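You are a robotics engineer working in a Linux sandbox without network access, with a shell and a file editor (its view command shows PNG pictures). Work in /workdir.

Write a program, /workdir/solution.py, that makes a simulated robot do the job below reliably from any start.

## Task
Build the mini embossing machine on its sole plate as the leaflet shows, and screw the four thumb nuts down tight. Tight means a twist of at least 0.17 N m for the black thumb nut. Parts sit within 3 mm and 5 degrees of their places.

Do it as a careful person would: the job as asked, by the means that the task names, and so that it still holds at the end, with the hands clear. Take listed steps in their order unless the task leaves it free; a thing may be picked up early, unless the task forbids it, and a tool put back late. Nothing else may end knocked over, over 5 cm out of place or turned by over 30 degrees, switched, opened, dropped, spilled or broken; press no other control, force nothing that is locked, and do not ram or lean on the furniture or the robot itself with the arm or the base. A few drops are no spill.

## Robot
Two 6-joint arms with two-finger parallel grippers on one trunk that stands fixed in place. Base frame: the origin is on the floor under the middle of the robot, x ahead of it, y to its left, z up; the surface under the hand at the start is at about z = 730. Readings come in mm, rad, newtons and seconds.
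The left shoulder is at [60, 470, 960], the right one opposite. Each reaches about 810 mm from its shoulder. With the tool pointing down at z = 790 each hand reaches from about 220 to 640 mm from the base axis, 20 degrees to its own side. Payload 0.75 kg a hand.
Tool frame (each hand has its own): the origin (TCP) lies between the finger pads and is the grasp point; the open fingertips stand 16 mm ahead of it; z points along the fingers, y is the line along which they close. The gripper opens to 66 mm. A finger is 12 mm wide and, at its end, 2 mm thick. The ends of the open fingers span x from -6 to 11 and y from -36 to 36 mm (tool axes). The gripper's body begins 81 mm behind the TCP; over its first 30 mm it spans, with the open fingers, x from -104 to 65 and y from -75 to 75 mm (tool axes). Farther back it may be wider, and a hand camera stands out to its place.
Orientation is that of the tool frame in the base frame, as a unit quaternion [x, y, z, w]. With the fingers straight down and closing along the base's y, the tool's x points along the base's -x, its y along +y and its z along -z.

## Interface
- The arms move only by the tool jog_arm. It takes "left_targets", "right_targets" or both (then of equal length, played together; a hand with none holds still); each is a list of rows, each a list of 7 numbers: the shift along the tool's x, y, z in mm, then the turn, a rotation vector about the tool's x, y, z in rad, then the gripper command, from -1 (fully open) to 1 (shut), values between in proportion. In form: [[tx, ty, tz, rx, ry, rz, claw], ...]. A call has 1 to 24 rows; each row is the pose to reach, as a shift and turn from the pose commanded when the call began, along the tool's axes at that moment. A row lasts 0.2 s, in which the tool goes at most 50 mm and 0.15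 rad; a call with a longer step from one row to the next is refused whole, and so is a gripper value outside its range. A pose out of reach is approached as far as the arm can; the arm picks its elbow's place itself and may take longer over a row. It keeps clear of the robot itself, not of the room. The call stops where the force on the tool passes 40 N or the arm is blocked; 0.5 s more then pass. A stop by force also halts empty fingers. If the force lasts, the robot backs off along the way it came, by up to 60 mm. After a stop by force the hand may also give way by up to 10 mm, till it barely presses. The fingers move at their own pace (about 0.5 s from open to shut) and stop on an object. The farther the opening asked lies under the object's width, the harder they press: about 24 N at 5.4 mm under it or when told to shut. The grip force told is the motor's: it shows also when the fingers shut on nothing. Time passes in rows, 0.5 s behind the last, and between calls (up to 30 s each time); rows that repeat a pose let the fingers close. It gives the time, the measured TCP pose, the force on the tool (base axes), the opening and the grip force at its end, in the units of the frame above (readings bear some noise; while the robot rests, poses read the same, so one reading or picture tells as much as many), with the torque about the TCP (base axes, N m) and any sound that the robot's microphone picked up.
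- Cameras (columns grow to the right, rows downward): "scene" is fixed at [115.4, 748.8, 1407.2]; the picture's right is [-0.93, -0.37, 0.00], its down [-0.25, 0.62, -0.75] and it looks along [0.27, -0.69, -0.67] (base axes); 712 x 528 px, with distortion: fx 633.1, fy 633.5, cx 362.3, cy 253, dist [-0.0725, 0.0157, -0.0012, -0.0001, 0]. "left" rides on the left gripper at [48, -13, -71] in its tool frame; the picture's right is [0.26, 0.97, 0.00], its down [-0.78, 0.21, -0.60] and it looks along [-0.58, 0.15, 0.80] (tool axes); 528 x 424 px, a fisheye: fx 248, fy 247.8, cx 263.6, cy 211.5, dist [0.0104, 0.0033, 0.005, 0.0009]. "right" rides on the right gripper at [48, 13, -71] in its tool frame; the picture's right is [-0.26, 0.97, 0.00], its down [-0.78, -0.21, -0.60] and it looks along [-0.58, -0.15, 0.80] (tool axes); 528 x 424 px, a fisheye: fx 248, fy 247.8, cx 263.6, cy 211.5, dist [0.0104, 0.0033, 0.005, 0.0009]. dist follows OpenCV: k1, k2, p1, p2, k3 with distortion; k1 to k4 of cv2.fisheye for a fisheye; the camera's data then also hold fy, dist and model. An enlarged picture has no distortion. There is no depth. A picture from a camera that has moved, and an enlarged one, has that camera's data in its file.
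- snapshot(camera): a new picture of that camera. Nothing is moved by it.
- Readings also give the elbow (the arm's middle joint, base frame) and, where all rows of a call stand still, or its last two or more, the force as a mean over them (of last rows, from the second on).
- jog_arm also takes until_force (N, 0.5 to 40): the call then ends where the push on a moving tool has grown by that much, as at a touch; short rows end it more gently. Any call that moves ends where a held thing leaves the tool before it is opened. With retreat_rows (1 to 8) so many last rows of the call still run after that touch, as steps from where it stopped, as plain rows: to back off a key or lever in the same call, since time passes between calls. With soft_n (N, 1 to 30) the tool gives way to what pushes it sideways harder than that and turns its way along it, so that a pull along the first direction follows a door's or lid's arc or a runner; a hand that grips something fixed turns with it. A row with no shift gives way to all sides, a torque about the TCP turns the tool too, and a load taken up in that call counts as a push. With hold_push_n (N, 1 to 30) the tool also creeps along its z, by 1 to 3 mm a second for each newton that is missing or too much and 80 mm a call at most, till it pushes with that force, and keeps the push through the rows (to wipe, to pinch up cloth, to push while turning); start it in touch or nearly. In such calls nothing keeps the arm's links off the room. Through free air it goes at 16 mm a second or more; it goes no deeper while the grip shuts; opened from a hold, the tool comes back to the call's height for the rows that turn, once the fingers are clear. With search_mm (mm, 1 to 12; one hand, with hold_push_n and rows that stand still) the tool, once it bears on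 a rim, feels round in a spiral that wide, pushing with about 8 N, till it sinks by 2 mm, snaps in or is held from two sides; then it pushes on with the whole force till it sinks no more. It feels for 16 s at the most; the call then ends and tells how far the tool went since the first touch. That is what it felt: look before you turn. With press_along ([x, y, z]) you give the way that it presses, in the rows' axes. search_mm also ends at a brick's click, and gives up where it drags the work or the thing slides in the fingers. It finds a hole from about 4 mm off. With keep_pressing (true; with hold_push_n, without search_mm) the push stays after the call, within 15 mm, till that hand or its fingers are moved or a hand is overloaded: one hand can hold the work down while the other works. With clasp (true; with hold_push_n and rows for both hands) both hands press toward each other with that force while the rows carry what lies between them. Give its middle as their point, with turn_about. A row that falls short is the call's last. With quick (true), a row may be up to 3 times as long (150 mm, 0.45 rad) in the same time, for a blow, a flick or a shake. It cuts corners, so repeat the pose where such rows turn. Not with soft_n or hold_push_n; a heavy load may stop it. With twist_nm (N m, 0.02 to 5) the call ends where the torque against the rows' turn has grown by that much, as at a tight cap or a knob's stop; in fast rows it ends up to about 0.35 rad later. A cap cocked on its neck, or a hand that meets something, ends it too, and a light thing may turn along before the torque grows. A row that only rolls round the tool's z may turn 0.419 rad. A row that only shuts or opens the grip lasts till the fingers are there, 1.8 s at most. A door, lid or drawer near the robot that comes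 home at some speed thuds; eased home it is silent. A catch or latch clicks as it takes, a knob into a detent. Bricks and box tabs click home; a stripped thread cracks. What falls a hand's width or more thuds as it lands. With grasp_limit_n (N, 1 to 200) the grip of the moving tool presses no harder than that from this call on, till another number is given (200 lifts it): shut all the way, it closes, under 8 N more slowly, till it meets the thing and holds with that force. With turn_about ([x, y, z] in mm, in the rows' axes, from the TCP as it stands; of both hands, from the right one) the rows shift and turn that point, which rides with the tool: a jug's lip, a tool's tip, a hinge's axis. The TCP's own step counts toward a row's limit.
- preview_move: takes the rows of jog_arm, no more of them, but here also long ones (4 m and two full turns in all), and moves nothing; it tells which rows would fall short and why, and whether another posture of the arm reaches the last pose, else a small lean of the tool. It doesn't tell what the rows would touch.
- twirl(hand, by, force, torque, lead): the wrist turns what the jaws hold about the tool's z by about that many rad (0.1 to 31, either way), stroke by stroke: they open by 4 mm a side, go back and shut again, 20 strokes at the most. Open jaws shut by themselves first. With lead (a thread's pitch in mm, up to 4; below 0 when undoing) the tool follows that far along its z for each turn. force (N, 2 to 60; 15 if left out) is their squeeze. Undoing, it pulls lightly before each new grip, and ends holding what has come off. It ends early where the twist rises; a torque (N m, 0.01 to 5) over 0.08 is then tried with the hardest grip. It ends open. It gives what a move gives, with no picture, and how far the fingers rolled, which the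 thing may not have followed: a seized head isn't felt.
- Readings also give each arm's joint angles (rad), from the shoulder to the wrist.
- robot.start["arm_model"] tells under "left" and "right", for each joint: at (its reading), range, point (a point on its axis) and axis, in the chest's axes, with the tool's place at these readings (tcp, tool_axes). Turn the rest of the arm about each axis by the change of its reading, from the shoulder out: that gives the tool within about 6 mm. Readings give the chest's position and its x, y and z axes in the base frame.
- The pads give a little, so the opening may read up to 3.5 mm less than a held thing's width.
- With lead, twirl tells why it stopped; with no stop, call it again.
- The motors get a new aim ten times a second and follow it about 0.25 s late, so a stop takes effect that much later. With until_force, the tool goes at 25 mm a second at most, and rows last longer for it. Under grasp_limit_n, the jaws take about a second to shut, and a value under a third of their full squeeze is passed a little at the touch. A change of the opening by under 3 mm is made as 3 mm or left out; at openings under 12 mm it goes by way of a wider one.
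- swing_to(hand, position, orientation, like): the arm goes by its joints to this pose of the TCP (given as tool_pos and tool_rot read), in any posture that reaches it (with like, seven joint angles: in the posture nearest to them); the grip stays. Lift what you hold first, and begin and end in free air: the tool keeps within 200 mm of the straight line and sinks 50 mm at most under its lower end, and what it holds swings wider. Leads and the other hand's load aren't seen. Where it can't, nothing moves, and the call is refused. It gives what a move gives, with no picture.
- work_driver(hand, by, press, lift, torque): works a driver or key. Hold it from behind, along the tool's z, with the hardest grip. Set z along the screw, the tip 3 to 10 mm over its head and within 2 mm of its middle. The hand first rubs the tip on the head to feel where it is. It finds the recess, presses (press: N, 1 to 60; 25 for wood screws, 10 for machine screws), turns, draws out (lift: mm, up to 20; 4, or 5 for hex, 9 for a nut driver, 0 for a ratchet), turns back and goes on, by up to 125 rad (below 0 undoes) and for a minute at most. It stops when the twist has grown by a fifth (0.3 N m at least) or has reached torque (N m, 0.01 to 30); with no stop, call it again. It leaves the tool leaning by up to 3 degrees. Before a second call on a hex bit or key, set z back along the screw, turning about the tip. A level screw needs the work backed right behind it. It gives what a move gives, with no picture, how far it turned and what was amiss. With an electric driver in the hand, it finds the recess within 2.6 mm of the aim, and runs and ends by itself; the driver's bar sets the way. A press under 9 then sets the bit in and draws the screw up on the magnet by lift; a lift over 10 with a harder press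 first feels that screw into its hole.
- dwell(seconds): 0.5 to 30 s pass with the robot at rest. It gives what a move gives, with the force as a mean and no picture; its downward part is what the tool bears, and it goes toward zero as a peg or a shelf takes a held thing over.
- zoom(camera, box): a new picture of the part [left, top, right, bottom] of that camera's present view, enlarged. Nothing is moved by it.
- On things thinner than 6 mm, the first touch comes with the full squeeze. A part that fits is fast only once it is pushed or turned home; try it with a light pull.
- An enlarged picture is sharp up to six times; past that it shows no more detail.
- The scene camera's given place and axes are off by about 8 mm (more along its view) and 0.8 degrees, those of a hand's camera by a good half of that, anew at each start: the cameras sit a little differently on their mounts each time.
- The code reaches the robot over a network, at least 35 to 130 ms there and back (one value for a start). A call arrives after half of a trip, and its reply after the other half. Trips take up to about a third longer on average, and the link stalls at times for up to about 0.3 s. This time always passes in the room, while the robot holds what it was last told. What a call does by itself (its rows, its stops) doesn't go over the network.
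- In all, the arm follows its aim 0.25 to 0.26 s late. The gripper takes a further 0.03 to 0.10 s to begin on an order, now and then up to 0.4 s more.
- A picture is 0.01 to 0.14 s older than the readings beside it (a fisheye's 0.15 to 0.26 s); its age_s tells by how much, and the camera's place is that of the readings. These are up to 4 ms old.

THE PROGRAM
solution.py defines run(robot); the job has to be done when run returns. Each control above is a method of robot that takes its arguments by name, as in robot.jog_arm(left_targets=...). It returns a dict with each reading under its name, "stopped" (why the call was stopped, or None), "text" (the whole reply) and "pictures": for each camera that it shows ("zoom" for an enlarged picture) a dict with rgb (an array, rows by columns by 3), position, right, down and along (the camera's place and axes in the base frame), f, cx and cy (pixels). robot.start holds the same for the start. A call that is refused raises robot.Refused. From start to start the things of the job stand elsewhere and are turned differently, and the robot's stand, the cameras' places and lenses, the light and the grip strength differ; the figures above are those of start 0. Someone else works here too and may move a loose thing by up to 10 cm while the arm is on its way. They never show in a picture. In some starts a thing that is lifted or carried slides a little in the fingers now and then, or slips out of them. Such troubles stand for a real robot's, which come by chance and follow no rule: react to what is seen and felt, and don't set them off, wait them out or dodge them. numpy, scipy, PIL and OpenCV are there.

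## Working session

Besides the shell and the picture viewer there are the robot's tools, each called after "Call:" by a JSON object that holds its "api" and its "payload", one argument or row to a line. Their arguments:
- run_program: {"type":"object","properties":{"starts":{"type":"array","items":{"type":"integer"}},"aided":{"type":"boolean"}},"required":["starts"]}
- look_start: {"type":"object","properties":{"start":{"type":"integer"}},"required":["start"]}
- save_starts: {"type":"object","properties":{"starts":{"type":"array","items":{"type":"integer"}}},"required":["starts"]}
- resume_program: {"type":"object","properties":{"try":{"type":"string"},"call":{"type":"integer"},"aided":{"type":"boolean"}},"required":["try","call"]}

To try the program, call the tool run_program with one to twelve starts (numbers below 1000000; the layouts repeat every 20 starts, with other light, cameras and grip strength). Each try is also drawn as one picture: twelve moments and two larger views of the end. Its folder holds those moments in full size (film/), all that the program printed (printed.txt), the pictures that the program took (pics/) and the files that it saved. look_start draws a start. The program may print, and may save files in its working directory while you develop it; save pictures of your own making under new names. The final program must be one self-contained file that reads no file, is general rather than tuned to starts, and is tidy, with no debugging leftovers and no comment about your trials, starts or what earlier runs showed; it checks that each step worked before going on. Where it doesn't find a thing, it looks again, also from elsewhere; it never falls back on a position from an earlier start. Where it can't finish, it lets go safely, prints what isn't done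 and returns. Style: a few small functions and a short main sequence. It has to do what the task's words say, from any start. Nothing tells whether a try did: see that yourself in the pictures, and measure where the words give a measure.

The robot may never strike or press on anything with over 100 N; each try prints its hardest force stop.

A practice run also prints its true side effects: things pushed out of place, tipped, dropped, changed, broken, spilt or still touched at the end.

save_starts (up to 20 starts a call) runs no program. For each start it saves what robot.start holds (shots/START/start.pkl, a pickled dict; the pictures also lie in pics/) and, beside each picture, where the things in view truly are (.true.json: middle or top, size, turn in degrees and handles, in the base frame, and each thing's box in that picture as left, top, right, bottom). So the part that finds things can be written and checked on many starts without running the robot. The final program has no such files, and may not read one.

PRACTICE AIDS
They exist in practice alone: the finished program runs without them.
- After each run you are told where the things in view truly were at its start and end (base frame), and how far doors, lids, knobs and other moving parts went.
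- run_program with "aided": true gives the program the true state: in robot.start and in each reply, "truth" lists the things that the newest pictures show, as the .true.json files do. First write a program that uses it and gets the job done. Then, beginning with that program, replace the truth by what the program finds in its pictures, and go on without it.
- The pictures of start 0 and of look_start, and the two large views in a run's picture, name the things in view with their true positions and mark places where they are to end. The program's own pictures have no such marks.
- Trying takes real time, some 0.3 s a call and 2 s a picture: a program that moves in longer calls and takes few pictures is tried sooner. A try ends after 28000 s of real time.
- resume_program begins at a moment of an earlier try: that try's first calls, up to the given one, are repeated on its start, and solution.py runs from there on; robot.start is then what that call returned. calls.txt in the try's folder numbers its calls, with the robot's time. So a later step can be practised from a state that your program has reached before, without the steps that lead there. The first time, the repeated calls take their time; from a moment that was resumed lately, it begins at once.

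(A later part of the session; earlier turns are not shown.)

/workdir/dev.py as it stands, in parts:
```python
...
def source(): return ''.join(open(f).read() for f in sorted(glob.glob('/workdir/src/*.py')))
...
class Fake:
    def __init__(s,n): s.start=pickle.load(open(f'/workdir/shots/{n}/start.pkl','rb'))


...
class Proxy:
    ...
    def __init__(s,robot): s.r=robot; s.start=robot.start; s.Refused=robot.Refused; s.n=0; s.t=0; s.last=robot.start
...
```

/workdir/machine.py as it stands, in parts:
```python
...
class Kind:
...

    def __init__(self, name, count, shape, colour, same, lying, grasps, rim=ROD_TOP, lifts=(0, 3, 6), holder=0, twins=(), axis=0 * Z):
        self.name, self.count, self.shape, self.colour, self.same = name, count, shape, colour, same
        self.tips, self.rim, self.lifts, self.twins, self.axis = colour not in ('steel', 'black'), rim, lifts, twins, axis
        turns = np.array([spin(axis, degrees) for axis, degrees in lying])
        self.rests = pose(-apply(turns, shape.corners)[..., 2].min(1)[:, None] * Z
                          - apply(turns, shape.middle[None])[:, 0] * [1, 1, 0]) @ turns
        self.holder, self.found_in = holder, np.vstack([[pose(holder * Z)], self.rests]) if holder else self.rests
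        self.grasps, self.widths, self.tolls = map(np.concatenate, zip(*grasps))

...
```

```bash
cd /workdir && cat src/i_moves.py
```

```text
# ---------------------------------------------------------------- moving parts

NEAR_REACHES = 20, 14, 10, 7, 5, 3, 3
NUT_TURNS, NUT_TWIST = 5.8, .22
WOBBLE = np.insert(np.vstack([[0, 0], ring(2, 5)[[0, 2, 4, 1, 3]]]), 2, -4, axis=1)


def span(kind):
    """How many mm a close picture of a part should take in."""
    return 1.15 * norm(np.ptp(kind.shape.corners, axis=0)) + 25


def nearest(kind, place, like):
    """Of the poses that look the same as a place, the one nearest to another."""
    places = place @ kind.same
    place = places[gap(like, places)[1].argmin()]
    return place @ pose(turn=kind.axis * vector(inv(place) @ like)[3:])


def confirm(bench, arm, part):
    """Looks closely at a part. Gives it as it truly lies, if that is about where it was seen."""
    kind = part.kind
    arm.look()
    picture = bench.close_up(arm, part.middle, span(kind) + 20)
    if on_plate(part.middle):
        match = fit(picture, kind.shape, part.place, FREE / 3)
    else:
        match = identify(picture, kind, part.middle, [part.place])
    seen = Part(kind, nearest(kind, match.place, part.place))
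    bench.forget(part)
    if match.share > LIKELY and norm(seen.middle - part.middle) < 6 and gap(seen.place, part.place)[1] < 10:
        return seen
    if match.share > SURE:
        bench.sightings.append(seen)
    raise Trouble(f'the {kind.name} is not where it was seen')


def withdraw(bench, arm, opening, part):
    """Lets go of a part and takes the hand away."""
    arm.load = np.zeros((0, 3))
    arm.grip(opening)
    arm.ease()
    above, near = way_in(arm, Hold(arm.tool, opening, None, None), np.vstack([bench.obstacles(), part.skin], dtype=np.float32))
    if arm.insist(arm.solve(np.vstack([line(arm.tool, near), line(near, above)])), pace=12):
        arm.grip(OPEN)


def lower(arm, tool):
    """Goes straight down to a pose in stages, the first one short. False if it sticks."""
    drop = arm.tool[2, 3] - tool[2, 3]
    for height in [*np.arange(drop - 11, 5, -18), 0]:
        stage = pose(height * Z) @ tool
        if not arm.move(stage, pace=6) or arm.tool[2, 3] - stage[2, 3] > 4.5:
            return False
    return arm.settle(tool, within=1, tries=1)


class Carry:
    """A part in a hand, from its picking up on."""

    def __init__(self, bench, part, seats):
        self.bench, self.kind, self.seat = bench, part.kind, None
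        plan = plan_pick(bench, part, seats)
        if plan is None:
            bench.look_again(part)
            raise Trouble(f'no grasp takes the {part.kind.name} to its seat')
        self.arm, hold, self.grasp, self.width, self.direct = plan
        bench.attempt = self.arm, hold.tool
        above, near = way_in(self.arm, hold, bench.obstacles())
        bench.use(self.arm).travel(above)
        seen = confirm(bench, self.arm, part)
        shift = seen.place @ inv(part.place)
        self.origin = Hold(shift @ hold.tool, hold.opening, shift @ hold.place, None)
        self.seize(seen, shift @ near)

    def seize(self, part, near):
        arm, (tool, opening, place, _) = self.arm, self.origin
        arm.opening, as_it_lay = opening, nearest(self.kind, part.place, place)
        if arm.move(pose(15 * Z) @ near, pace=20) and arm.settle(pose(15 * Z) @ near, within=1.2, tries=2) and arm.follow(
                arm.solve(np.vstack([line(arm.tool, near), line(near, tool)])), pace=7) and arm.settle(tool, within=1.2, tries=3):
            arm.grip(0)
        if arm.opening or not -3.5 < arm.width - self.width < 3.5 + .4 * gap(as_it_lay, place)[1]:
            withdraw(self.bench, arm, opening, part)
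            raise Trouble(f'the fingers missed the {self.kind.name}')
        guesses = [self.squared(inv(arm.tool) @ place), inv(arm.tool) @ as_it_lay]
        self.held, arm.load = guesses[0], apply(guesses[0], self.kind.shape.corners)
        arm.insist(arm.solve(line(arm.tool, arm.raised(tool, rise_of(part)))), pace=12)
        self.measure(guesses)

    @property
    def place(self):
        return self.arm.tool @ self.held

    def squared(self, held):
        """A pose in the hand, with the pinched faces brought flat onto the pads."""
        held = pose(PAD, np.cross((held @ self.grasp)[:3, 1], Y)) @ pose(-PAD) @ held
        return pose(-apply(held @ self.grasp, PAD) * Y) @ held

    def let_go(self):
        if not self.arm.opening:
            self.bench.lost_at = self.arm.tool[:2, 3]
            withdraw(self.bench, self.arm, min(self.width + 6, OPEN), Part(self.kind, self.place))

    def check(self):
        if self.arm.width < self.width - 4:
            self.let_go()
            raise Trouble(f'the {self.kind.name} slipped out of the fingers')

    def measure(self, guesses):
        """Finds how the part sits between the fingers: square to them, unless it is plainly not."""
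        self.check()
        arm, shape = self.arm, self.kind.shape
        picture = self.bench.close_up(arm, apply(arm.tool @ guesses[0], shape.middle), span(self.kind))
        axes = np.kron(np.eye(2), arm.tool[:3, :3])

        def slid(slides, swivels):
            starts = combos(arm.tool, pose(lattice(slides, (0,), (0, 6)) + PAD), spin(Y, np.array(swivels)), pose(-PAD), guesses)
            return best_of(fit(picture, shape, start, axes * [4, .7, 4, .03, .15, .03], NEAR_REACHES) for start in starts)
        match = slid((0,), (0, -14, 14))
        if match.share < .8 and (other := slid(range(-16, 17, 8), range(-45, 46, 15))).evidence > match.evidence + 15:
            match = other
        self.held = inv(arm.tool) @ match.place
        if gap(self.held, self.squared(self.held))[1] < 4:
            match = fit(picture, shape, arm.tool @ self.squared(self.held), axes * [2, .7, 2, .006, .1, .012], NEAR_REACHES[3:])
            self.held = inv(arm.tool) @ match.place
        arm.load = apply(self.held, shape.corners)

    def bring_over(self, seats):
        """Carries the part to over a seat or a stopover. Gives the hold in which to let go."""
        for _ in range(4):
            hold = plan_put(self.bench, self.arm, self.kind, self.held, seats, self.direct)
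            if hold is None:
                raise Trouble(f'the {self.kind.name} is not held in a way that gets it to its seat')
            planned, self.direct, self.bench.attempt = self.held, hold.seat is not None, (self.arm, hold.tool)
            self.arm.travel(pose(rise_of(Part(self.kind, hold.place)) * Z) @ hold.tool)
            self.check()
            self.seat = hold.seat
            self.arm.look()
            self.measure([planned])
            distance, angle = gap(planned, self.held)
            if distance < 2.5 and angle < 4:
                break
        return hold._replace(tool=hold.place @ inv(self.held))

    def hover(self, hold, shift=0 * Z):
        """Brings the part, with a shift, to just over the first thing that it meets on its way down."""
        mouth = pose(shift + (self.kind.rim + 4 - self.kind.level(hold.place)) * Z) @ hold.tool
        self.arm.move(pose(3 * Z) @ mouth, pace=15)
        self.arm.settle(mouth, within=.7)

    def insert(self, hold):
        """Brings the part down into its seat, by feel where it sticks. False if it has not gone in."""
        arm, kind = self.arm, self.kind
        if kind is NUT:
            return self.start_thread(hold)
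        self.hover(hold)
        if lower(arm, hold.tool) and kind.level(hold.place) < kind.rim - 5:
            return True
        self.check()
        arm.feel_down()
        self.measure([self.held])
        place = self.place
        arm.move(pose(Z) @ arm.tool)
        return kind.level(place) < kind.rim - 3.5 and norm(place[:2, 3] - hold.place[:2, 3]) < 4 and tilt(kind, place, hold.place) < 8

    def feel_rod(self, hold, obstacles):
        """How high the nut stands with its rim on the rod's top, too far off the middle to sink on. None if it finds no rod."""
        arm, shifts = self.arm, np.insert(ring(5.5, 8), 2, 0, axis=1)
        room = [min(clearance(pose(shift) @ hold.tool, arm.width, obstacles), 3) for shift in shifts]
        radial = abs(shifts @ unit(hold.tool[:3, 3] - arm.errors[:3]))
        for shift in shifts[np.argsort(radial / 4 - room)[:3]]:
            self.hover(hold, shift)
            arm.move(pose(shift - 4 * Z) @ hold.tool, pace=6)
            place = self.place
            arm.settle(pose(6 * Z) @ arm.tool, within=2.5)
            if 3.3 < norm(place[:2, 3] - hold.place[:2, 3]) < 8.5 and abs(place[2, 3] - ROD_TOP) < 2.5:
                return place[2, 3]
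        return None

    def start_thread(self, hold):
        """Turns the nut to and fro on the rod's top till it sinks on, and then forward. False if it does not sink."""
        arm, obstacles = self.arm, self.bench.obstacles()
        tools = hold.place @ spin(Z, -np.arange(0, 2 * FIRST_TURN + 1, 5)) @ inv(self.held)
        free = np.isfinite(awkwardness(arm, np.array([tools[:-1], tools[1:]])))
        free &= [clearance(tool, hold.opening, obstacles) > 2 for tool in tools[1:]]
        tools = tools[:FIRST_TURN // 5 + 1 + np.r_[free[FIRST_TURN // 5:], False].argmin()]
        top = self.feel_rod(hold, obstacles)
        if top is None:
            return False
        self.hover(hold)
        for shift in WOBBLE:
            arm.follow(arm.solve(pose(shift) @ np.vstack([tools[:9], tools[7::-1]])))
            self.check()
            if self.place[2, 3] < top - 1.5:
                arm.follow(arm.solve(pose([*self.place[:2, 3] - hold.place[:2, 3], -4]) @ tools))
                if self.place[2, 3] < top - 1.5:
                    return True
                arm.follow(arm.solve(pose(shift) @ tools[::-1]))
        return False

    def set_down(self, seats):
        """Brings the part down at a seat or a stopover, and gives that hold."""
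        for _ in range(6):
            hold = self.bring_over(seats)
            if hold.seat is None:
                self.arm.move(pose(14 * Z) @ hold.tool, pace=15)
                self.arm.settle(pose(11 * Z) @ hold.tool, within=2)
            if lower(self.arm, hold.tool) if hold.seat is None else self.insert(hold):
                self.check()
                return hold
            self.bench.note_mishap()
            self.arm.ease()
            self.arm.move(pose(rise_of(Part(self.kind, hold.place)) * Z) @ hold.tool, pace=12)
            self.measure([self.held])
        raise Trouble(f'the {self.kind.name} does not go down')

    def put_back(self):
        """Takes the part back to where it lay, or else lets go of it where it is. False then."""
        tool, opening, place, _ = self.origin
        part = Part(self.kind, place)
        try:
            self.check()
            self.arm.travel(pose(rise_of(part) * Z) @ tool)
            self.check()
        except Trouble:
            self.let_go()
            return False
        lower(self.arm, tool)
        withdraw(self.bench, self.arm, opening, part)
        self.bench.sightings.append(part)
        return True


def tilt(kind, place, like):
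    return gap(nearest(kind, place, like), like)[1]


def is_seated(kind, place, seat):
    offset = apply(place, kind.shape.middle) - apply(seat, kind.shape.middle)
    if kind is NUT:
        return norm(offset[:2]) < 3 and offset[2] < 10 and place[2, 2] > .97
    if kind is CRANKED:
        return norm(place[:3, 3] - seat[:3, 3]) < 3 and place[1, 1] > np.cos(np.radians(4.5))
    return norm(offset) < 3 and tilt(kind, place, seat) < 4.5


def seat_matches(picture, kind, seat):
    """The best match for a part straight over its seat, and then the best if it may also lie askew near there."""
    def refine(starts, reaches=NEAR_REACHES[1:]):
        return [fit(picture, kind.shape, start, FREE / 2, reaches) for start in starts]
    heights = [height for height in (0, 4, 8, 16, 24, 32, 44, 56, 70) if kind.level(seat) + height < kind.rim + 15]
    yield (match := best_of(refine(pose(np.outer(heights, Z)) @ seat)))
    if kind is not NUT:
        scatter = np.random.default_rng(0).uniform(-1, 1, (200, 6)) * [12, 12, 5, .15, .8 if kind is CRANKED else .15, .25]
        match = best_of([match, *refine(pose(seat[:3, 3] + scatter[:, :3] + 4 * Z, scatter[:, 3:]) @ pose(-seat[:3, 3]) @ seat)])
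        yield best_of([match, *refine([match.place @ twin for twin in kind.twins], NEAR_REACHES[3:])])


def inspect(bench, arm, kind, seat):
    """The best match for a part that was let go at or over a seat, from nearby or else from above.
    One view tells the distance poorly, so the seat has a say in that."""
    middle, matches, views = apply(seat, kind.shape.middle), [], []
    for again in range(3):
        if again:
            arm.view(middle, 200, unlike=views)
        views.append(arm.joints)
        arm.look()
        sight = middle - arm.camera[:3, 3]
        for match in seat_matches(bench.close_up(arm, middle, span(kind) + 20), kind, seat):
            share = np.clip((middle - apply(match.place, kind.shape.middle)) @ sight / (sight @ sight), -.01, .01)
            matches.append(match._replace(place=pose(share * sight) @ match.place))
            if match.share > LIKELY and is_seated(kind, matches[-1].place, seat):
                return matches[-1]
    return best_of(matches)


def screw_down(bench, seat, height):
    """Turns a nut that stands so high over its seat, stroke by stroke, till it resists in two strokes running.
    Gives the arm, whether the nut resisted, and the turns made."""
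    arm, stroke = plan_stroke(bench, seat)
    middle = reached = len(stroke) // 2
    hold = Hold(pose(height * Z) @ stroke[middle], STROKE_OPENING, None, None)
    above, near = way_in(arm, hold, bench.obstacles())
    bench.attempt = arm, stroke[middle]
    bench.use(arm).travel(above)
    arm.look()
    arm.opening = STROKE_OPENING
    arm.insist(arm.solve(np.vstack([line(arm.tool, near), line(near, hold.tool)])), pace=10)
    turns, stops = 0, 0
    while turns < height + 2.5 and stops < 2:
        tools = pose(max(height - turns, 0) * Z) @ stroke
        arm.opening = STROKE_OPENING
        arm.insist(arm.solve(tools[reached::-1]))
        arm.settle(tools[0], within=2, tries=2)
        arm.opening = 0
        arm.follow(arm.solve(tools), twist_nm=NUT_TWIST)
        reached = gap(arm.tool, tools)[1].argmin()
        turns, stops = turns + max(reached, 4) / 72, (stops + 1) * ('torque' in (arm.stopped or ''))
        if abs(arm.width - 23) > 3:
            break
    arm.opening = STROKE_OPENING
    arm.insist(arm.solve(tools[np.linspace(reached, middle, 22).astype(int)]))
    withdraw(bench, arm, STROKE_OPENING, Part(NUT, seat))
    return arm, stops == 2, turns


def tighten(bench, seat):
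    """Screws a nut down till it resists and is seen to be low."""
    height = NUT_TURNS
    for _ in range(5):
        try:
            arm, resists, turns = screw_down(bench, seat, height)
            match = inspect(bench, arm, NUT, seat)
            height = np.clip(match.place[2, 3] - seat[2, 3] - .5, 0, height) if match.share > LIKELY else max(height - turns, 0)
            if resists and height < 1.2:
                return
        except Trouble as trouble:
            print(f'Trying again: {trouble}.')
        bench.note_mishap()
    print('A thumb nut is not tight.')


def check_seat(bench, arm, kind, seat):
    """Notes a part that was let go over a seat as built in, or else as a part to be taken anew."""
    match = inspect(bench, arm, kind, seat)
    bench.forget(Part(kind, seat))
    if match.share < LIKELY or not is_seated(kind, match.place, seat):
        bench.sightings += [Part(kind, match.place, match.share, halfway=True)] * int(match.share > LIKELY)
        raise Trouble(f'the {kind.name} does not sit in its place')
    bench.built.append(Part(kind, seat))
    if kind is NUT:
        tighten(bench, seat)


def move_part(bench, part, seats):
    """One move of a loose part: into a seat, or to a stopover on its way there. A part lost over a seat may have dropped into it."""
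    carry = Carry(bench, part, seats)
    arm, kind = carry.arm, part.kind
    try:
        hold = carry.set_down(seats)
    except Trouble:
        if not arm.opening and carry.put_back() or carry.seat is None:
            raise
        return check_seat(bench, arm, kind, carry.seat)
    part = Part(kind, hold.place if hold.seat is None else carry.place, halfway=True)
    withdraw(bench, arm, hold.opening, part)
    if hold.seat is None:
        bench.sightings.append(part)
    else:
        check_seat(bench, arm, kind, hold.seat)


def build_in(bench, kind, seats):
    """Brings parts of a kind to these seats: first one that is on its way, last one that gave trouble, else the outermost."""
    def rank(part):
        return part.halfway, -sum(map(part.overlaps, snags)), part.share > SURE, abs(part.middle[1])
    snags = []
    for _ in range(8 * len(seats) + 1):
        free = [seat for seat in seats if all(norm(apply(seat, kind.shape.middle) - part.middle) > 3 for part in bench.built)]
        if not free:
            return
        chosen = []
        try:
            chosen = sorted(bench.find(kind), key=rank)[-1:]
            if not chosen:
                break
            move_part(bench, chosen[0], free)
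        except Trouble as trouble:
            snags += chosen
            bench.note_mishap()
            print(f'Trying again: {trouble}.')
    raise Trouble(f'the {kind.name} could not be built in')
```

```bash
cd /workdir && export OPENBLAS_NUM_THREADS=1 && python3 dev.py && cat > build.py <<'EOF'
import dev
src=''.join(l for l in dev.source().splitlines(True) if '# DEV' not in l)
src=src.replace('"""\n\n\n    def __init__(self, name, count','"""\n\n    def __init__(self, name, count')
open('/workdir/final.py','w').write(src)
EOF
python3 build.py && python3 -c "import final; print('ok')" && cat solution.py
```

```text
ok
import sys; sys.path.insert(0,'/workdir')
from devrun import *
run=full(seconds=9000)
```

Call:
{"api": "run_program", "payload": {
  "starts": [141,143,147,148,149,151,152,155,156,157]
}}

```text
start 141: the program ran to its end; ended at 1993 s after 1156 calls; force stops 0; side effects: none; picture: runs/034_start141/film.png
truly, at the start (base frame, mm): teal bearing block middle [364.0, 160.0, 757.0], turned 112.0 degrees; teal bearing block middle [627.0, 9.0, 757.0], turned 166.0 degrees; cream bearing block middle [590.0, 85.0, 768.0], turned 96.0 degrees; cream bearing block middle [492.0, 221.0, 768.0], turned -51.0 degrees; orange bearing block middle [516.0, 375.0, 756.0], turned -1.0 degrees; orange bearing block middle [418.0, 283.0, 759.0], turned 89.0 degrees; plain steel roller middle [606.0, -245.0, 769.0], turned -90.0 degrees; roller with crank middle [535.0, -261.0, 780.0], turned -90.0 degrees; cream feed bed middle [631.0, 280.0, 762.0], turned 7.0 degrees; cream feed bed middle [407.0, 397.0, 753.0], turned -3.0 degrees; teal machine hood middle [415.0, -170.0, 768.0], turned -90.0 degrees; black thumb nut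 middle [495.0, -315.0, 757.0], turned -13.0 degrees; black thumb nut middle [541.0, -382.0, 742.0], turned 155.0 degrees; black thumb nut middle [490.0, -360.0, 757.0], turned 96.0 degrees; black thumb nut middle [439.0, -412.0, 740.0], turned 173.0 degrees; sole plate middle [515.0, 5.0, 802.0], turned -90.0 degrees
truly, at the end (base frame, mm): teal bearing block middle [514.0, 52.0, 767.0], turned -90.0 degrees; teal bearing block middle [515.0, -40.0, 767.0], turned 90.0 degrees; cream bearing block middle [515.0, -40.0, 798.0], turned -90.0 degrees; cream bearing block middle [514.0, 52.0, 798.0], turned -90.0 degrees; orange bearing block middle [515.0, 52.0, 831.0], turned -90.0 degrees; orange bearing block middle [515.0, -40.0, 831.0], turned 90.0 degrees; plain steel roller middle [514.0, 7.0, 776.0], turned 90.0 degrees; roller with crank middle [514.0, -9.0, 802.0], turned -90.0 degrees; cream feed bed middle [556.0, 6.0, 772.0], turned -90.0 degrees; cream feed bed middle [474.0, 5.0, 772.0], turned 90.0 degrees; teal machine hood middle [515.0, 6.0, 855.0], turned -90.0 degrees; black thumb nut middle [487.0, 51.0, 859.0], turned -50.0 degrees; black thumb nut middle [543.0, -41.0, 859.0], turned -121.0 degrees; black thumb nut middle [487.0, -41.0, 859.0], turned 48.0 degrees; black thumb nut middle [543.0, 51.0, 859.0], turned -119.0 degrees; yellow t-shirt middle [685.0, 516.0, 758.0], its own corners (two of the hem, then the upper outer ends) [[748.0, 498.0, 732.0], [719.0, 585.0, 732.0], [689.0, 612.0, 731.0], [729.0, 434.0, 731.0]], the middle of its top edge [585.0, 537.0, 732.0], 21% lying open
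sim 1993
real 4455 cpu 182

start 143: the program ran to its end; ended at 2049 s after 1111 calls; force stops 0; side effects: none; picture: runs/034_start143/film.png
truly, at the start (base frame, mm): teal bearing block middle [298.0, -103.0, 757.0], turned 12.0 degrees; teal bearing block middle [493.0, -188.0, 757.0], turned 78.0 degrees; cream bearing block middle [558.0, 74.0, 768.0], turned 106.0 degrees; cream bearing block middle [337.0, 239.0, 768.0], turned -98.0 degrees; orange bearing block middle [467.0, 273.0, 759.0], turned 160.0 degrees; orange bearing block middle [380.0, 145.0, 759.0], turned -90.0 degrees; plain steel roller middle [556.0, -295.0, 769.0], turned -90.0 degrees; roller with crank middle [485.0, -311.0, 780.0], turned -90.0 degrees; cream feed bed middle [465.0, 143.0, 762.0], turned -174.0 degrees; cream feed bed middle [389.0, 375.0, 745.0], turned 22.0 degrees; teal machine hood middle [365.0, -220.0, 768.0], turned -90.0 degrees; black thumb nut middle [378.0, -444.0, 740.0], turned 76.0 degrees; black thumb nut middle [382.0, -398.0, 757.0], turned -151.0 degrees; black thumb nut middle [327.0, -479.0, 740.0], turned -41.0 degrees; black thumb nut middle [347.0, -350.0, 757.0], turned -153.0 degrees; sole plate middle [465.0, -45.0, 802.0], turned -90.0 degrees
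truly, at the end (base frame, mm): teal bearing block middle [464.0, 1.0, 767.0], turned -90.0 degrees; teal bearing block middle [465.0, -91.0, 767.0], turned 90.0 degrees; cream bearing block middle [464.0, 0.0, 798.0], turned 90.0 degrees; cream bearing block middle [465.0, -92.0, 798.0], turned 90.0 degrees; orange bearing block middle [465.0, 1.0, 831.0], turned -90.0 degrees; orange bearing block middle [465.0, -91.0, 831.0], turned -90.0 degrees; plain steel roller middle [464.0, -46.0, 776.0], turned -90.0 degrees; roller with crank middle [464.0, -62.0, 802.0], turned -90.0 degrees; cream feed bed middle [423.0, -46.0, 772.0], turned 90.0 degrees; cream feed bed middle [505.0, -46.0, 772.0], turned -90.0 degrees; teal machine hood middle [465.0, -45.0, 855.0], turned 90.0 degrees; black thumb nut middle [493.0, 1.0, 859.0], turned -46.0 degrees; black thumb nut middle [437.0, -91.0, 859.0], turned -66.0 degrees; black thumb nut middle [493.0, -91.0, 859.0], turned -79.0 degrees; black thumb nut middle [437.0, 1.0, 859.0], turned -7.0 degrees; yellow t-shirt middle [635.0, 466.0, 758.0], its own corners (two of the hem, then the upper outer ends) [[698.0, 448.0, 732.0], [669.0, 535.0, 732.0], [639.0, 562.0, 731.0], [679.0, 384.0, 731.0]], the middle of its top edge [535.0, 487.0, 732.0], 21% lying open
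sim 2050
real 3849 cpu 152

start 147: the program ran to its end; ended at 2160 s after 1134 calls; force stops 0; side effects: none; picture: runs/034_start147/film.png
truly, at the start (base frame, mm): teal bearing block middle [364.0, 159.0, 757.0], turned 19.0 degrees; teal bearing block middle [676.0, -296.0, 737.0], turned 15.0 degrees; cream bearing block middle [543.0, 139.0, 768.0], turned 145.0 degrees; cream bearing block middle [574.0, 249.0, 768.0], turned -117.0 degrees; orange bearing block middle [641.0, 307.0, 759.0], turned -167.0 degrees; orange bearing block middle [469.0, 361.0, 759.0], turned 30.0 degrees; plain steel roller middle [606.0, -245.0, 769.0], turned -90.0 degrees; roller with crank middle [535.0, -261.0, 780.0], turned -90.0 degrees; cream feed bed middle [563.0, 351.0, 762.0], turned 55.0 degrees; cream feed bed middle [387.0, 339.0, 762.0], turned 173.0 degrees; teal machine hood middle [415.0, -170.0, 768.0], turned -90.0 degrees; black thumb nut middle [479.0, -401.0, 740.0], turned -158.0 degrees; black thumb nut middle [606.0, -352.0, 757.0], turned -139.0 degrees; black thumb nut middle [422.0, -292.0, 757.0], turned 87.0 degrees; black thumb nut middle [422.0, -401.0, 740.0], turned 21.0 degrees; embossing machine board middle [490.0, 5.0, 764.0], turned -90.0 degrees
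truly, at the end (base frame, mm): teal bearing block middle [513.0, -41.0, 767.0], turned 90.0 degrees; teal bearing block middle [513.0, 52.0, 767.0], turned 90.0 degrees; cream bearing block middle [513.0, -41.0, 798.0], turned 90.0 degrees; cream bearing block middle [513.0, 52.0, 798.0], turned -90.0 degrees; orange bearing block middle [513.0, -40.0, 831.0], turned -90.0 degrees; orange bearing block middle [513.0, 51.0, 831.0], turned -90.0 degrees; plain steel roller middle [513.0, 6.0, 776.0], turned 90.0 degrees; roller with crank middle [513.0, -10.0, 802.0], turned -90.0 degrees; cream feed bed middle [472.0, 6.0, 772.0], turned 90.0 degrees; cream feed bed middle [554.0, 6.0, 772.0], turned -90.0 degrees; teal machine hood middle [513.0, 5.0, 855.0], turned -90.0 degrees; black thumb nut middle [542.0, -41.0, 859.0], turned -51.0 degrees; black thumb nut middle [486.0, -41.0, 859.0], turned 157.0 degrees; black thumb nut middle [486.0, 51.0, 859.0], turned 21.0 degrees; black thumb nut middle [542.0, 51.0, 859.0], turned -108.0 degrees; yellow t-shirt middle [685.0, 516.0, 758.0], its own corners (two of the hem, then the upper outer ends) [[748.0, 498.0, 732.0], [719.0, 585.0, 732.0], [689.0, 612.0, 731.0], [729.0, 434.0, 731.0]], the middle of its top edge [585.0, 537.0, 732.0], 21% lying open
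sim 2160
real 4218 cpu 132

start 148: the program ran to its end; ended at 1911 s after 1033 calls; force stops 1, the hardest at 40 N; side effects: none; picture: runs/034_start148/film.png
truly, at the start (base frame, mm): teal bearing block middle [269.0, 23.0, 757.0], turned -9.0 degrees; teal bearing block middle [477.0, -209.0, 757.0], turned 83.0 degrees; cream bearing block middle [523.0, -9.0, 768.0], turned -21.0 degrees; cream bearing block middle [323.0, 124.0, 768.0], turned 85.0 degrees; orange bearing block middle [485.0, 95.0, 759.0], turned -90.0 degrees; orange bearing block middle [533.0, 233.0, 759.0], turned 162.0 degrees; plain steel roller middle [506.0, -345.0, 769.0], turned -90.0 degrees; roller with crank middle [435.0, -361.0, 780.0], turned -90.0 degrees; cream feed bed middle [454.0, 210.0, 762.0], turned -70.0 degrees; cream feed bed middle [338.0, 304.0, 754.0], turned 109.0 degrees; teal machine hood middle [315.0, -270.0, 768.0], turned -90.0 degrees; black thumb nut middle [388.0, -308.0, 757.0], turned 111.0 degrees; black thumb nut middle [311.0, -423.0, 757.0], turned -87.0 degrees; black thumb nut middle [344.0, -485.0, 740.0], turned -73.0 degrees; black thumb nut middle [400.0, -490.0, 740.0], turned 121.0 degrees; sole plate middle [415.0, -95.0, 802.0], turned -90.0 degrees
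truly, at the end (base frame, mm): teal bearing block middle [414.0, -141.0, 767.0], turned -90.0 degrees; teal bearing block middle [414.0, -49.0, 767.0], turned -90.0 degrees; cream bearing block middle [414.0, -141.0, 798.0], turned 90.0 degrees; cream bearing block middle [414.0, -48.0, 798.0], turned -90.0 degrees; orange bearing block middle [414.0, -140.0, 831.0], turned 90.0 degrees; orange bearing block middle [415.0, -49.0, 831.0], turned 89.0 degrees; plain steel roller middle [414.0, -94.0, 776.0], turned 90.0 degrees; roller with crank middle [413.0, -111.0, 802.0], turned -90.0 degrees; cream feed bed middle [456.0, -95.0, 772.0], turned -91.0 degrees; cream feed bed middle [374.0, -95.0, 772.0], turned 90.0 degrees; teal machine hood middle [414.0, -94.0, 855.0], turned 90.0 degrees; black thumb nut middle [387.0, -49.0, 859.0], turned 56.0 degrees; black thumb nut middle [387.0, -141.0, 859.0], turned -139.0 degrees; black thumb nut middle [443.0, -49.0, 859.0], turned -116.0 degrees; black thumb nut middle [443.0, -141.0, 859.0], turned 142.0 degrees; yellow t-shirt middle [585.0, 416.0, 758.0], its own corners (two of the hem, then the upper outer ends) [[648.0, 398.0, 732.0], [619.0, 485.0, 732.0], [589.0, 512.0, 731.0], [629.0, 334.0, 731.0]], the middle of its top edge [485.0, 437.0, 732.0], 21% lying open
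sim 1911
real 3365 cpu 169

start 149: the program ran to its end; ended at 2142 s after 1114 calls; force stops 1, the hardest at 40 N; side effects: none; picture: runs/034_start149/film.png
truly, at the start (base frame, mm): teal bearing block middle [347.0, 39.0, 757.0], turned 7.0 degrees; teal bearing block middle [585.0, -130.0, 757.0], turned -90.0 degrees; cream bearing block middle [540.0, 115.0, 768.0], turned 41.0 degrees; cream bearing block middle [492.0, 246.0, 768.0], turned -142.0 degrees; orange bearing block middle [467.0, 390.0, 754.0], turned -161.0 degrees; orange bearing block middle [532.0, 346.0, 759.0], turned -79.0 degrees; plain steel roller middle [606.0, -245.0, 769.0], turned -90.0 degrees; roller with crank middle [535.0, -261.0, 780.0], turned -90.0 degrees; cream feed bed middle [641.0, 338.0, 762.0], turned 34.0 degrees; cream feed bed middle [398.0, 330.0, 762.0], turned -31.0 degrees; teal machine hood middle [415.0, -170.0, 768.0], turned -90.0 degrees; black thumb nut middle [477.0, -267.0, 757.0], turned 130.0 degrees; black thumb nut middle [509.0, -385.0, 740.0], turned -131.0 degrees; black thumb nut middle [596.0, -328.0, 757.0], turned 34.0 degrees; black thumb nut middle [458.0, -452.0, 742.0], turned -28.0 degrees; sole plate middle [515.0, 5.0, 802.0], turned -90.0 degrees
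truly, at the end (base frame, mm): teal bearing block middle [515.0, 52.0, 767.0], turned 90.0 degrees; teal bearing block middle [514.0, -41.0, 767.0], turned -90.0 degrees; cream bearing block middle [514.0, -41.0, 798.0], turned 90.0 degrees; cream bearing block middle [515.0, 52.0, 798.0], turned 90.0 degrees; orange bearing block middle [515.0, 52.0, 831.0], turned 90.0 degrees; orange bearing block middle [514.0, -40.0, 831.0], turned -90.0 degrees; plain steel roller middle [514.0, 7.0, 776.0], turned 89.0 degrees; roller with crank middle [514.0, -10.0, 802.0], turned -91.0 degrees; cream feed bed middle [473.0, 6.0, 772.0], turned 90.0 degrees; cream feed bed middle [556.0, 5.0, 772.0], turned -91.0 degrees; teal machine hood middle [514.0, 6.0, 855.0], turned -90.0 degrees; black thumb nut middle [487.0, 51.0, 859.0], turned -171.0 degrees; black thumb nut middle [543.0, -41.0, 859.0], turned 177.0 degrees; black thumb nut middle [487.0, -41.0, 859.0], turned 24.0 degrees; black thumb nut middle [543.0, 51.0, 859.0], turned 132.0 degrees; yellow t-shirt middle [685.0, 516.0, 758.0], its own corners (two of the hem, then the upper outer ends) [[748.0, 498.0, 732.0], [719.0, 585.0, 732.0], [689.0, 612.0, 731.0], [729.0, 434.0, 731.0]], the middle of its top edge [585.0, 537.0, 732.0], 21% lying open
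sim 2142
real 4324 cpu 131

start 151: the program ran to its end; ended at 1800 s after 940 calls; force stops 0; side effects: none; picture: runs/034_start151/film.png
truly, at the start (base frame, mm): teal bearing block middle [317.0, -61.0, 757.0], turned -173.0 degrees; teal bearing block middle [584.0, -65.0, 757.0], turned -12.0 degrees; cream bearing block middle [587.0, 123.0, 754.0], turned -28.0 degrees; cream bearing block middle [457.0, 318.0, 768.0], turned 130.0 degrees; orange bearing block middle [522.0, 225.0, 759.0], turned -100.0 degrees; orange bearing block middle [401.0, 405.0, 751.0], turned -143.0 degrees; plain steel roller middle [556.0, -245.0, 769.0], turned -90.0 degrees; roller with crank middle [485.0, -261.0, 780.0], turned -90.0 degrees; cream feed bed middle [578.0, 299.0, 762.0], turned -35.0 degrees; cream feed bed middle [380.0, 325.0, 762.0], turned 90.0 degrees; teal machine hood middle [365.0, -170.0, 768.0], turned -90.0 degrees; black thumb nut middle [541.0, -335.0, 757.0], turned -39.0 degrees; black thumb nut middle [404.0, -325.0, 757.0], turned -61.0 degrees; black thumb nut middle [382.0, -379.0, 740.0], turned -167.0 degrees; black thumb nut middle [358.0, -334.0, 757.0], turned -69.0 degrees; sole plate middle [465.0, 5.0, 802.0], turned -90.0 degrees
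truly, at the end (base frame, mm): teal bearing block middle [465.0, 52.0, 767.0], turned -90.0 degrees; teal bearing block middle [466.0, -40.0, 767.0], turned -90.0 degrees; cream bearing block middle [466.0, -40.0, 798.0], turned -90.0 degrees; cream bearing block middle [466.0, 52.0, 798.0], turned -90.0 degrees; orange bearing block middle [465.0, -41.0, 831.0], turned -90.0 degrees; orange bearing block middle [465.0, 52.0, 831.0], turned 90.0 degrees; plain steel roller middle [465.0, 6.0, 776.0], turned 91.0 degrees; roller with crank middle [466.0, -11.0, 802.0], turned -90.0 degrees; cream feed bed middle [506.0, 5.0, 772.0], turned -90.0 degrees; cream feed bed middle [424.0, 5.0, 772.0], turned 90.0 degrees; teal machine hood middle [465.0, 5.0, 855.0], turned 90.0 degrees; black thumb nut middle [493.0, 51.0, 859.0], turned -74.0 degrees; black thumb nut middle [437.0, 51.0, 859.0], turned -124.0 degrees; black thumb nut middle [494.0, -41.0, 859.0], turned 140.0 degrees; black thumb nut middle [438.0, -41.0, 859.0], turned 168.0 degrees; yellow t-shirt middle [635.0, 516.0, 758.0], its own corners (two of the hem, then the upper outer ends) [[698.0, 498.0, 732.0], [669.0, 585.0, 732.0], [639.0, 612.0, 731.0], [679.0, 434.0, 731.0]], the middle of its top edge [535.0, 537.0, 732.0], 21% lying open
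sim 1800
real 3400 cpu 142

start 152: the program ran to its end; ended at 1821 s after 983 calls; force stops 0; side effects: none; picture: runs/034_start152/film.png
truly, at the start (base frame, mm): teal bearing block middle [335.0, 101.0, 757.0], turned 94.0 degrees; teal bearing block middle [625.0, -361.0, 750.0], turned -57.0 degrees; cream bearing block middle [579.0, 31.0, 768.0], turned -11.0 degrees; cream bearing block middle [481.0, 303.0, 768.0], turned 75.0 degrees; orange bearing block middle [506.0, 191.0, 759.0], turned -34.0 degrees; orange bearing block middle [422.0, 147.0, 759.0], turned 37.0 degrees; plain steel roller middle [556.0, -295.0, 769.0], turned -90.0 degrees; roller with crank middle [485.0, -311.0, 780.0], turned -90.0 degrees; cream feed bed middle [589.0, 245.0, 762.0], turned 153.0 degrees; cream feed bed middle [326.0, 260.0, 762.0], turned -51.0 degrees; teal machine hood middle [365.0, -220.0, 768.0], turned -90.0 degrees; black thumb nut middle [448.0, -456.0, 740.0], turned -144.0 degrees; black thumb nut middle [442.0, -352.0, 757.0], turned 11.0 degrees; black thumb nut middle [313.0, -430.0, 740.0], turned 107.0 degrees; black thumb nut middle [342.0, -361.0, 757.0], turned -23.0 degrees; sole plate middle [465.0, -45.0, 802.0], turned -90.0 degrees
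truly, at the end (base frame, mm): teal bearing block middle [464.0, 1.0, 767.0], turned -90.0 degrees; teal bearing block middle [464.0, -91.0, 767.0], turned -90.0 degrees; cream bearing block middle [465.0, -91.0, 798.0], turned -90.0 degrees; cream bearing block middle [465.0, 1.0, 798.0], turned -90.0 degrees; orange bearing block middle [465.0, 1.0, 831.0], turned -90.0 degrees; orange bearing block middle [464.0, -91.0, 831.0], turned 91.0 degrees; plain steel roller middle [464.0, -45.0, 776.0], turned -90.0 degrees; roller with crank middle [464.0, -61.0, 802.0], turned -90.0 degrees; cream feed bed middle [505.0, -45.0, 772.0], turned -90.0 degrees; cream feed bed middle [423.0, -46.0, 772.0], turned 91.0 degrees; teal machine hood middle [464.0, -46.0, 855.0], turned 90.0 degrees; black thumb nut middle [493.0, -91.0, 859.0], turned 12.0 degrees; black thumb nut middle [437.0, 1.0, 859.0], turned -26.0 degrees; black thumb nut middle [493.0, 1.0, 859.0], turned 55.0 degrees; black thumb nut middle [437.0, -91.0, 859.0], turned 102.0 degrees; yellow t-shirt middle [635.0, 466.0, 758.0], its own corners (two of the hem, then the upper outer ends) [[698.0, 448.0, 732.0], [669.0, 535.0, 732.0], [639.0, 562.0, 731.0], [679.0, 384.0, 731.0]], the middle of its top edge [535.0, 487.0, 732.0], 21% lying open
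sim 1821
real 3382 cpu 107

start 155: the program ran to its end; ended at 1898 s after 960 calls; force stops 1, the hardest at 40 N; side effects: none; picture: runs/034_start155/film.png
truly, at the start (base frame, mm): teal bearing block middle [306.0, 319.0, 757.0], turned -22.0 degrees; teal bearing block middle [491.0, -73.0, 757.0], turned -93.0 degrees; cream bearing block middle [535.0, 140.0, 768.0], turned -90.0 degrees; cream bearing block middle [359.0, 206.0, 768.0], turned 38.0 degrees; orange bearing block middle [448.0, 191.0, 759.0], turned 17.0 degrees; orange bearing block middle [632.0, 380.0, 737.0], turned -137.0 degrees; plain steel roller middle [556.0, -245.0, 769.0], turned -90.0 degrees; roller with crank middle [485.0, -261.0, 780.0], turned -90.0 degrees; cream feed bed middle [510.0, 340.0, 762.0], turned 14.0 degrees; cream feed bed middle [421.0, 393.0, 754.0], turned 0.0 degrees; teal machine hood middle [365.0, -170.0, 768.0], turned -90.0 degrees; black thumb nut middle [531.0, -340.0, 757.0], turned 91.0 degrees; black thumb nut middle [474.0, -382.0, 740.0], turned 87.0 degrees; black thumb nut middle [421.0, -425.0, 742.0], turned 74.0 degrees; black thumb nut middle [309.0, -318.0, 757.0], turned 33.0 degrees; sole plate middle [465.0, 5.0, 802.0], turned -90.0 degrees
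truly, at the end (base frame, mm): teal bearing block middle [464.0, 52.0, 767.0], turned -90.0 degrees; teal bearing block middle [464.0, -40.0, 767.0], turned -90.0 degrees; cream bearing block middle [465.0, -41.0, 798.0], turned -90.0 degrees; cream bearing block middle [466.0, 51.0, 798.0], turned -90.0 degrees; orange bearing block middle [466.0, 51.0, 831.0], turned -90.0 degrees; plain steel roller middle [465.0, 6.0, 776.0], turned 90.0 degrees; roller with crank middle [465.0, -11.0, 802.0], turned -90.0 degrees; cream feed bed middle [506.0, 6.0, 772.0], turned -91.0 degrees; cream feed bed middle [424.0, 6.0, 772.0], turned 90.0 degrees; teal machine hood middle [465.0, 5.0, 855.0], turned 90.0 degrees; black thumb nut middle [437.0, -41.0, 859.0], turned 150.0 degrees; black thumb nut middle [493.0, -41.0, 859.0], turned 27.0 degrees; black thumb nut middle [493.0, 51.0, 859.0], turned 93.0 degrees; black thumb nut middle [437.0, 51.0, 859.0], turned -52.0 degrees; yellow t-shirt middle [635.0, 516.0, 758.0], its own corners (two of the hem, then the upper outer ends) [[698.0, 498.0, 732.0], [669.0, 585.0, 732.0], [639.0, 612.0, 731.0], [679.0, 434.0, 731.0]], the middle of its top edge [535.0, 537.0, 732.0], 21% lying open; sole plate middle [465.0, 5.0, 802.0], turned -90.0 degrees
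sim 1898
real 4456 cpu 138

start 156: the program ran to its end; ended at 1808 s after 945 calls; force stops 0; side effects: none; picture: runs/034_start156/film.png
truly, at the start (base frame, mm): teal bearing block middle [391.0, -10.0, 757.0], turned 31.0 degrees; teal bearing block middle [569.0, -153.0, 757.0], turned 87.0 degrees; cream bearing block middle [585.0, 140.0, 768.0], turned -90.0 degrees; cream bearing block middle [408.0, 230.0, 768.0], turned -126.0 degrees; orange bearing block middle [675.0, 322.0, 742.0], turned 171.0 degrees; orange bearing block middle [504.0, 290.0, 759.0], turned 176.0 degrees; plain steel roller middle [606.0, -245.0, 769.0], turned -90.0 degrees; roller with crank middle [535.0, -261.0, 780.0], turned -90.0 degrees; cream feed bed middle [570.0, 336.0, 762.0], turned 143.0 degrees; cream feed bed middle [407.0, 371.0, 762.0], turned -70.0 degrees; teal machine hood middle [415.0, -170.0, 768.0], turned -90.0 degrees; black thumb nut middle [412.0, -424.0, 740.0], turned 117.0 degrees; black thumb nut middle [523.0, -387.0, 740.0], turned 126.0 degrees; black thumb nut middle [364.0, -347.0, 757.0], turned -68.0 degrees; sole plate middle [515.0, 5.0, 802.0], turned -90.0 degrees; embossing machine board middle [490.0, 5.0, 764.0], turned -90.0 degrees
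truly, at the end (base frame, mm): teal bearing block middle [514.0, 52.0, 767.0], turned 90.0 degrees; teal bearing block middle [515.0, -40.0, 767.0], turned 90.0 degrees; cream bearing block middle [515.0, -40.0, 798.0], turned -90.0 degrees; cream bearing block middle [514.0, 52.0, 798.0], turned 90.0 degrees; orange bearing block middle [515.0, 52.0, 831.0], turned -90.0 degrees; orange bearing block middle [516.0, -40.0, 831.0], turned -91.0 degrees; plain steel roller middle [515.0, 6.0, 776.0], turned 90.0 degrees; roller with crank middle [515.0, -9.0, 802.0], turned -90.0 degrees; cream feed bed middle [555.0, 6.0, 772.0], turned -90.0 degrees; cream feed bed middle [474.0, 6.0, 772.0], turned 90.0 degrees; teal machine hood middle [515.0, 5.0, 855.0], turned -89.0 degrees; black thumb nut middle [543.0, -40.0, 859.0], turned -128.0 degrees; black thumb nut middle [487.0, -40.0, 859.0], turned -80.0 degrees; black thumb nut middle [543.0, 52.0, 859.0], turned 104.0 degrees; black thumb nut middle [487.0, 52.0, 859.0], turned -154.0 degrees; yellow t-shirt middle [685.0, 516.0, 758.0], its own corners (two of the hem, then the upper outer ends) [[748.0, 498.0, 732.0], [719.0, 585.0, 732.0], [689.0, 612.0, 731.0], [729.0, 434.0, 731.0]], the middle of its top edge [585.0, 537.0, 732.0], 21% lying open
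sim 1808
real 3613 cpu 114

start 157: the program ran to its end; ended at 1730 s after 955 calls; force stops 1, the hardest at 40 N; side effects: none; picture: runs/034_start157/film.png
truly, at the start (base frame, mm): teal bearing block middle [298.0, 76.0, 757.0], turned -10.0 degrees; teal bearing block middle [504.0, -101.0, 757.0], turned -39.0 degrees; cream bearing block middle [556.0, 114.0, 768.0], turned 14.0 degrees; cream bearing block middle [368.0, 226.0, 768.0], turned 95.0 degrees; orange bearing block middle [529.0, 356.0, 759.0], turned 107.0 degrees; orange bearing block middle [563.0, 188.0, 760.0], turned -102.0 degrees; plain steel roller middle [556.0, -245.0, 769.0], turned -90.0 degrees; roller with crank middle [485.0, -261.0, 780.0], turned -90.0 degrees; cream feed bed middle [486.0, 262.0, 762.0], turned 126.0 degrees; cream feed bed middle [328.0, 362.0, 762.0], turned -119.0 degrees; teal machine hood middle [365.0, -170.0, 768.0], turned -90.0 degrees; black thumb nut middle [384.0, -387.0, 740.0], turned 35.0 degrees; black thumb nut middle [376.0, -267.0, 757.0], turned 150.0 degrees; black thumb nut middle [493.0, -477.0, 740.0], turned 22.0 degrees; black thumb nut middle [295.0, -412.0, 740.0], turned 41.0 degrees; sole plate middle [465.0, 5.0, 802.0], turned -90.0 degrees
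truly, at the end (base frame, mm): teal bearing block middle [466.0, 51.0, 767.0], turned 90.0 degrees; teal bearing block middle [465.0, -41.0, 767.0], turned -91.0 degrees; cream bearing block middle [465.0, -40.0, 798.0], turned 90.0 degrees; cream bearing block middle [466.0, 51.0, 798.0], turned -90.0 degrees; orange bearing block middle [465.0, 51.0, 831.0], turned 90.0 degrees; orange bearing block middle [465.0, -40.0, 831.0], turned -90.0 degrees; plain steel roller middle [465.0, 5.0, 776.0], turned 90.0 degrees; roller with crank middle [465.0, -11.0, 802.0], turned -91.0 degrees; cream feed bed middle [424.0, 5.0, 772.0], turned 90.0 degrees; teal machine hood middle [465.0, 6.0, 855.0], turned 90.0 degrees; black thumb nut middle [437.0, -41.0, 859.0], turned -179.0 degrees; black thumb nut middle [437.0, 51.0, 859.0], turned 57.0 degrees; black thumb nut middle [493.0, 51.0, 859.0], turned -80.0 degrees; black thumb nut middle [493.0, -41.0, 859.0], turned -164.0 degrees; yellow t-shirt middle [635.0, 516.0, 758.0], its own corners (two of the hem, then the upper outer ends) [[698.0, 498.0, 732.0], [669.0, 585.0, 732.0], [639.0, 612.0, 731.0], [679.0, 434.0, 731.0]], the middle of its top edge [535.0, 537.0, 732.0], 21% lying open; sole plate middle [465.0, 5.0, 802.0], turned -90.0 degrees
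sim 1730
real 3344 cpu 142
```

```bash
cd /workdir && for d in runs/034_*; do echo == $d; grep -h 'SAY\|SURVEY\|THREAD False\|Traceback' $d/log.txt; done; ls runs/034_start155 runs/034_start155/film
```

```text
== runs/034_start141
[240 t=235] SURVEY 15 []
[713 t=947]  THREAD False [ 29.5 -48.4 111.8]
[962 t=1504] SAY Trying again: the thumb nut is not where it was seen.
== runs/034_start143
[120 t=125] SURVEY 15 []
[222 t=271] SAY Trying again: the feed bed is not where it was seen.
[320 t=415] SAY Trying again: the cream bearing block slipped out of the fingers.
[882 t=1477]  THREAD False [-27.7 -46.2 109.3]
[917 t=1528]  THREAD False [-28.7 -45.8 108.4]
== runs/034_start147
[109 t=126] SURVEY 15 []
[904 t=1614] SAY Trying again: the thumb nut is not where it was seen.
== runs/034_start148
[113 t=134] SURVEY 15 ['teal b 0.91 d4 tilt 0/0', 'cream  0.83 d5 tilt 1/0']
[290 t=403] SAY Trying again: the feed bed slipped out of the fingers.
[313 t=437] SAY Trying again: the left arm was stopped on its way.
== runs/034_start149
[127 t=139] SURVEY 15 ['feed b 0.71 d4 tilt 0/0']
== runs/034_start151
[115 t=132] SURVEY 15 []
[466 t=687] SAY Trying again: the orange bearing block is not where it was seen.
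[471 t=699] SAY Trying again: the orange bearing block is not where it was seen.
== runs/034_start152
[106 t=128] SURVEY 15 []
== runs/034_start155
[119 t=146] SURVEY 15 ['orange 0.73 d4 tilt 92/90']
== runs/034_start156
[114 t=128] SURVEY 15 []
== runs/034_start157
[165 t=161] SURVEY 15 []
runs/034_start155:
calls.txt
film
film.png
log.pkl
log.txt
pics
printed.txt
solution.py
state_119.pkl
state_154.pkl
state_194.pkl
state_231.pkl
state_261.pkl
state_300.pkl
state_333.pkl
state_368.pkl
state_401.pkl
state_435.pkl
state_471.pkl
state_507.pkl
state_659.pkl
state_750.pkl
state_854.pkl

runs/034_start155/film:
00_0s.png
01_58s.png
02_110s.png
03_153s.png
04_274s.png
05_440s.png
06_687s.png
07_896s.png
08_1103s.png
09_1290s.png
10_1599s.png
11_1898s.png
```

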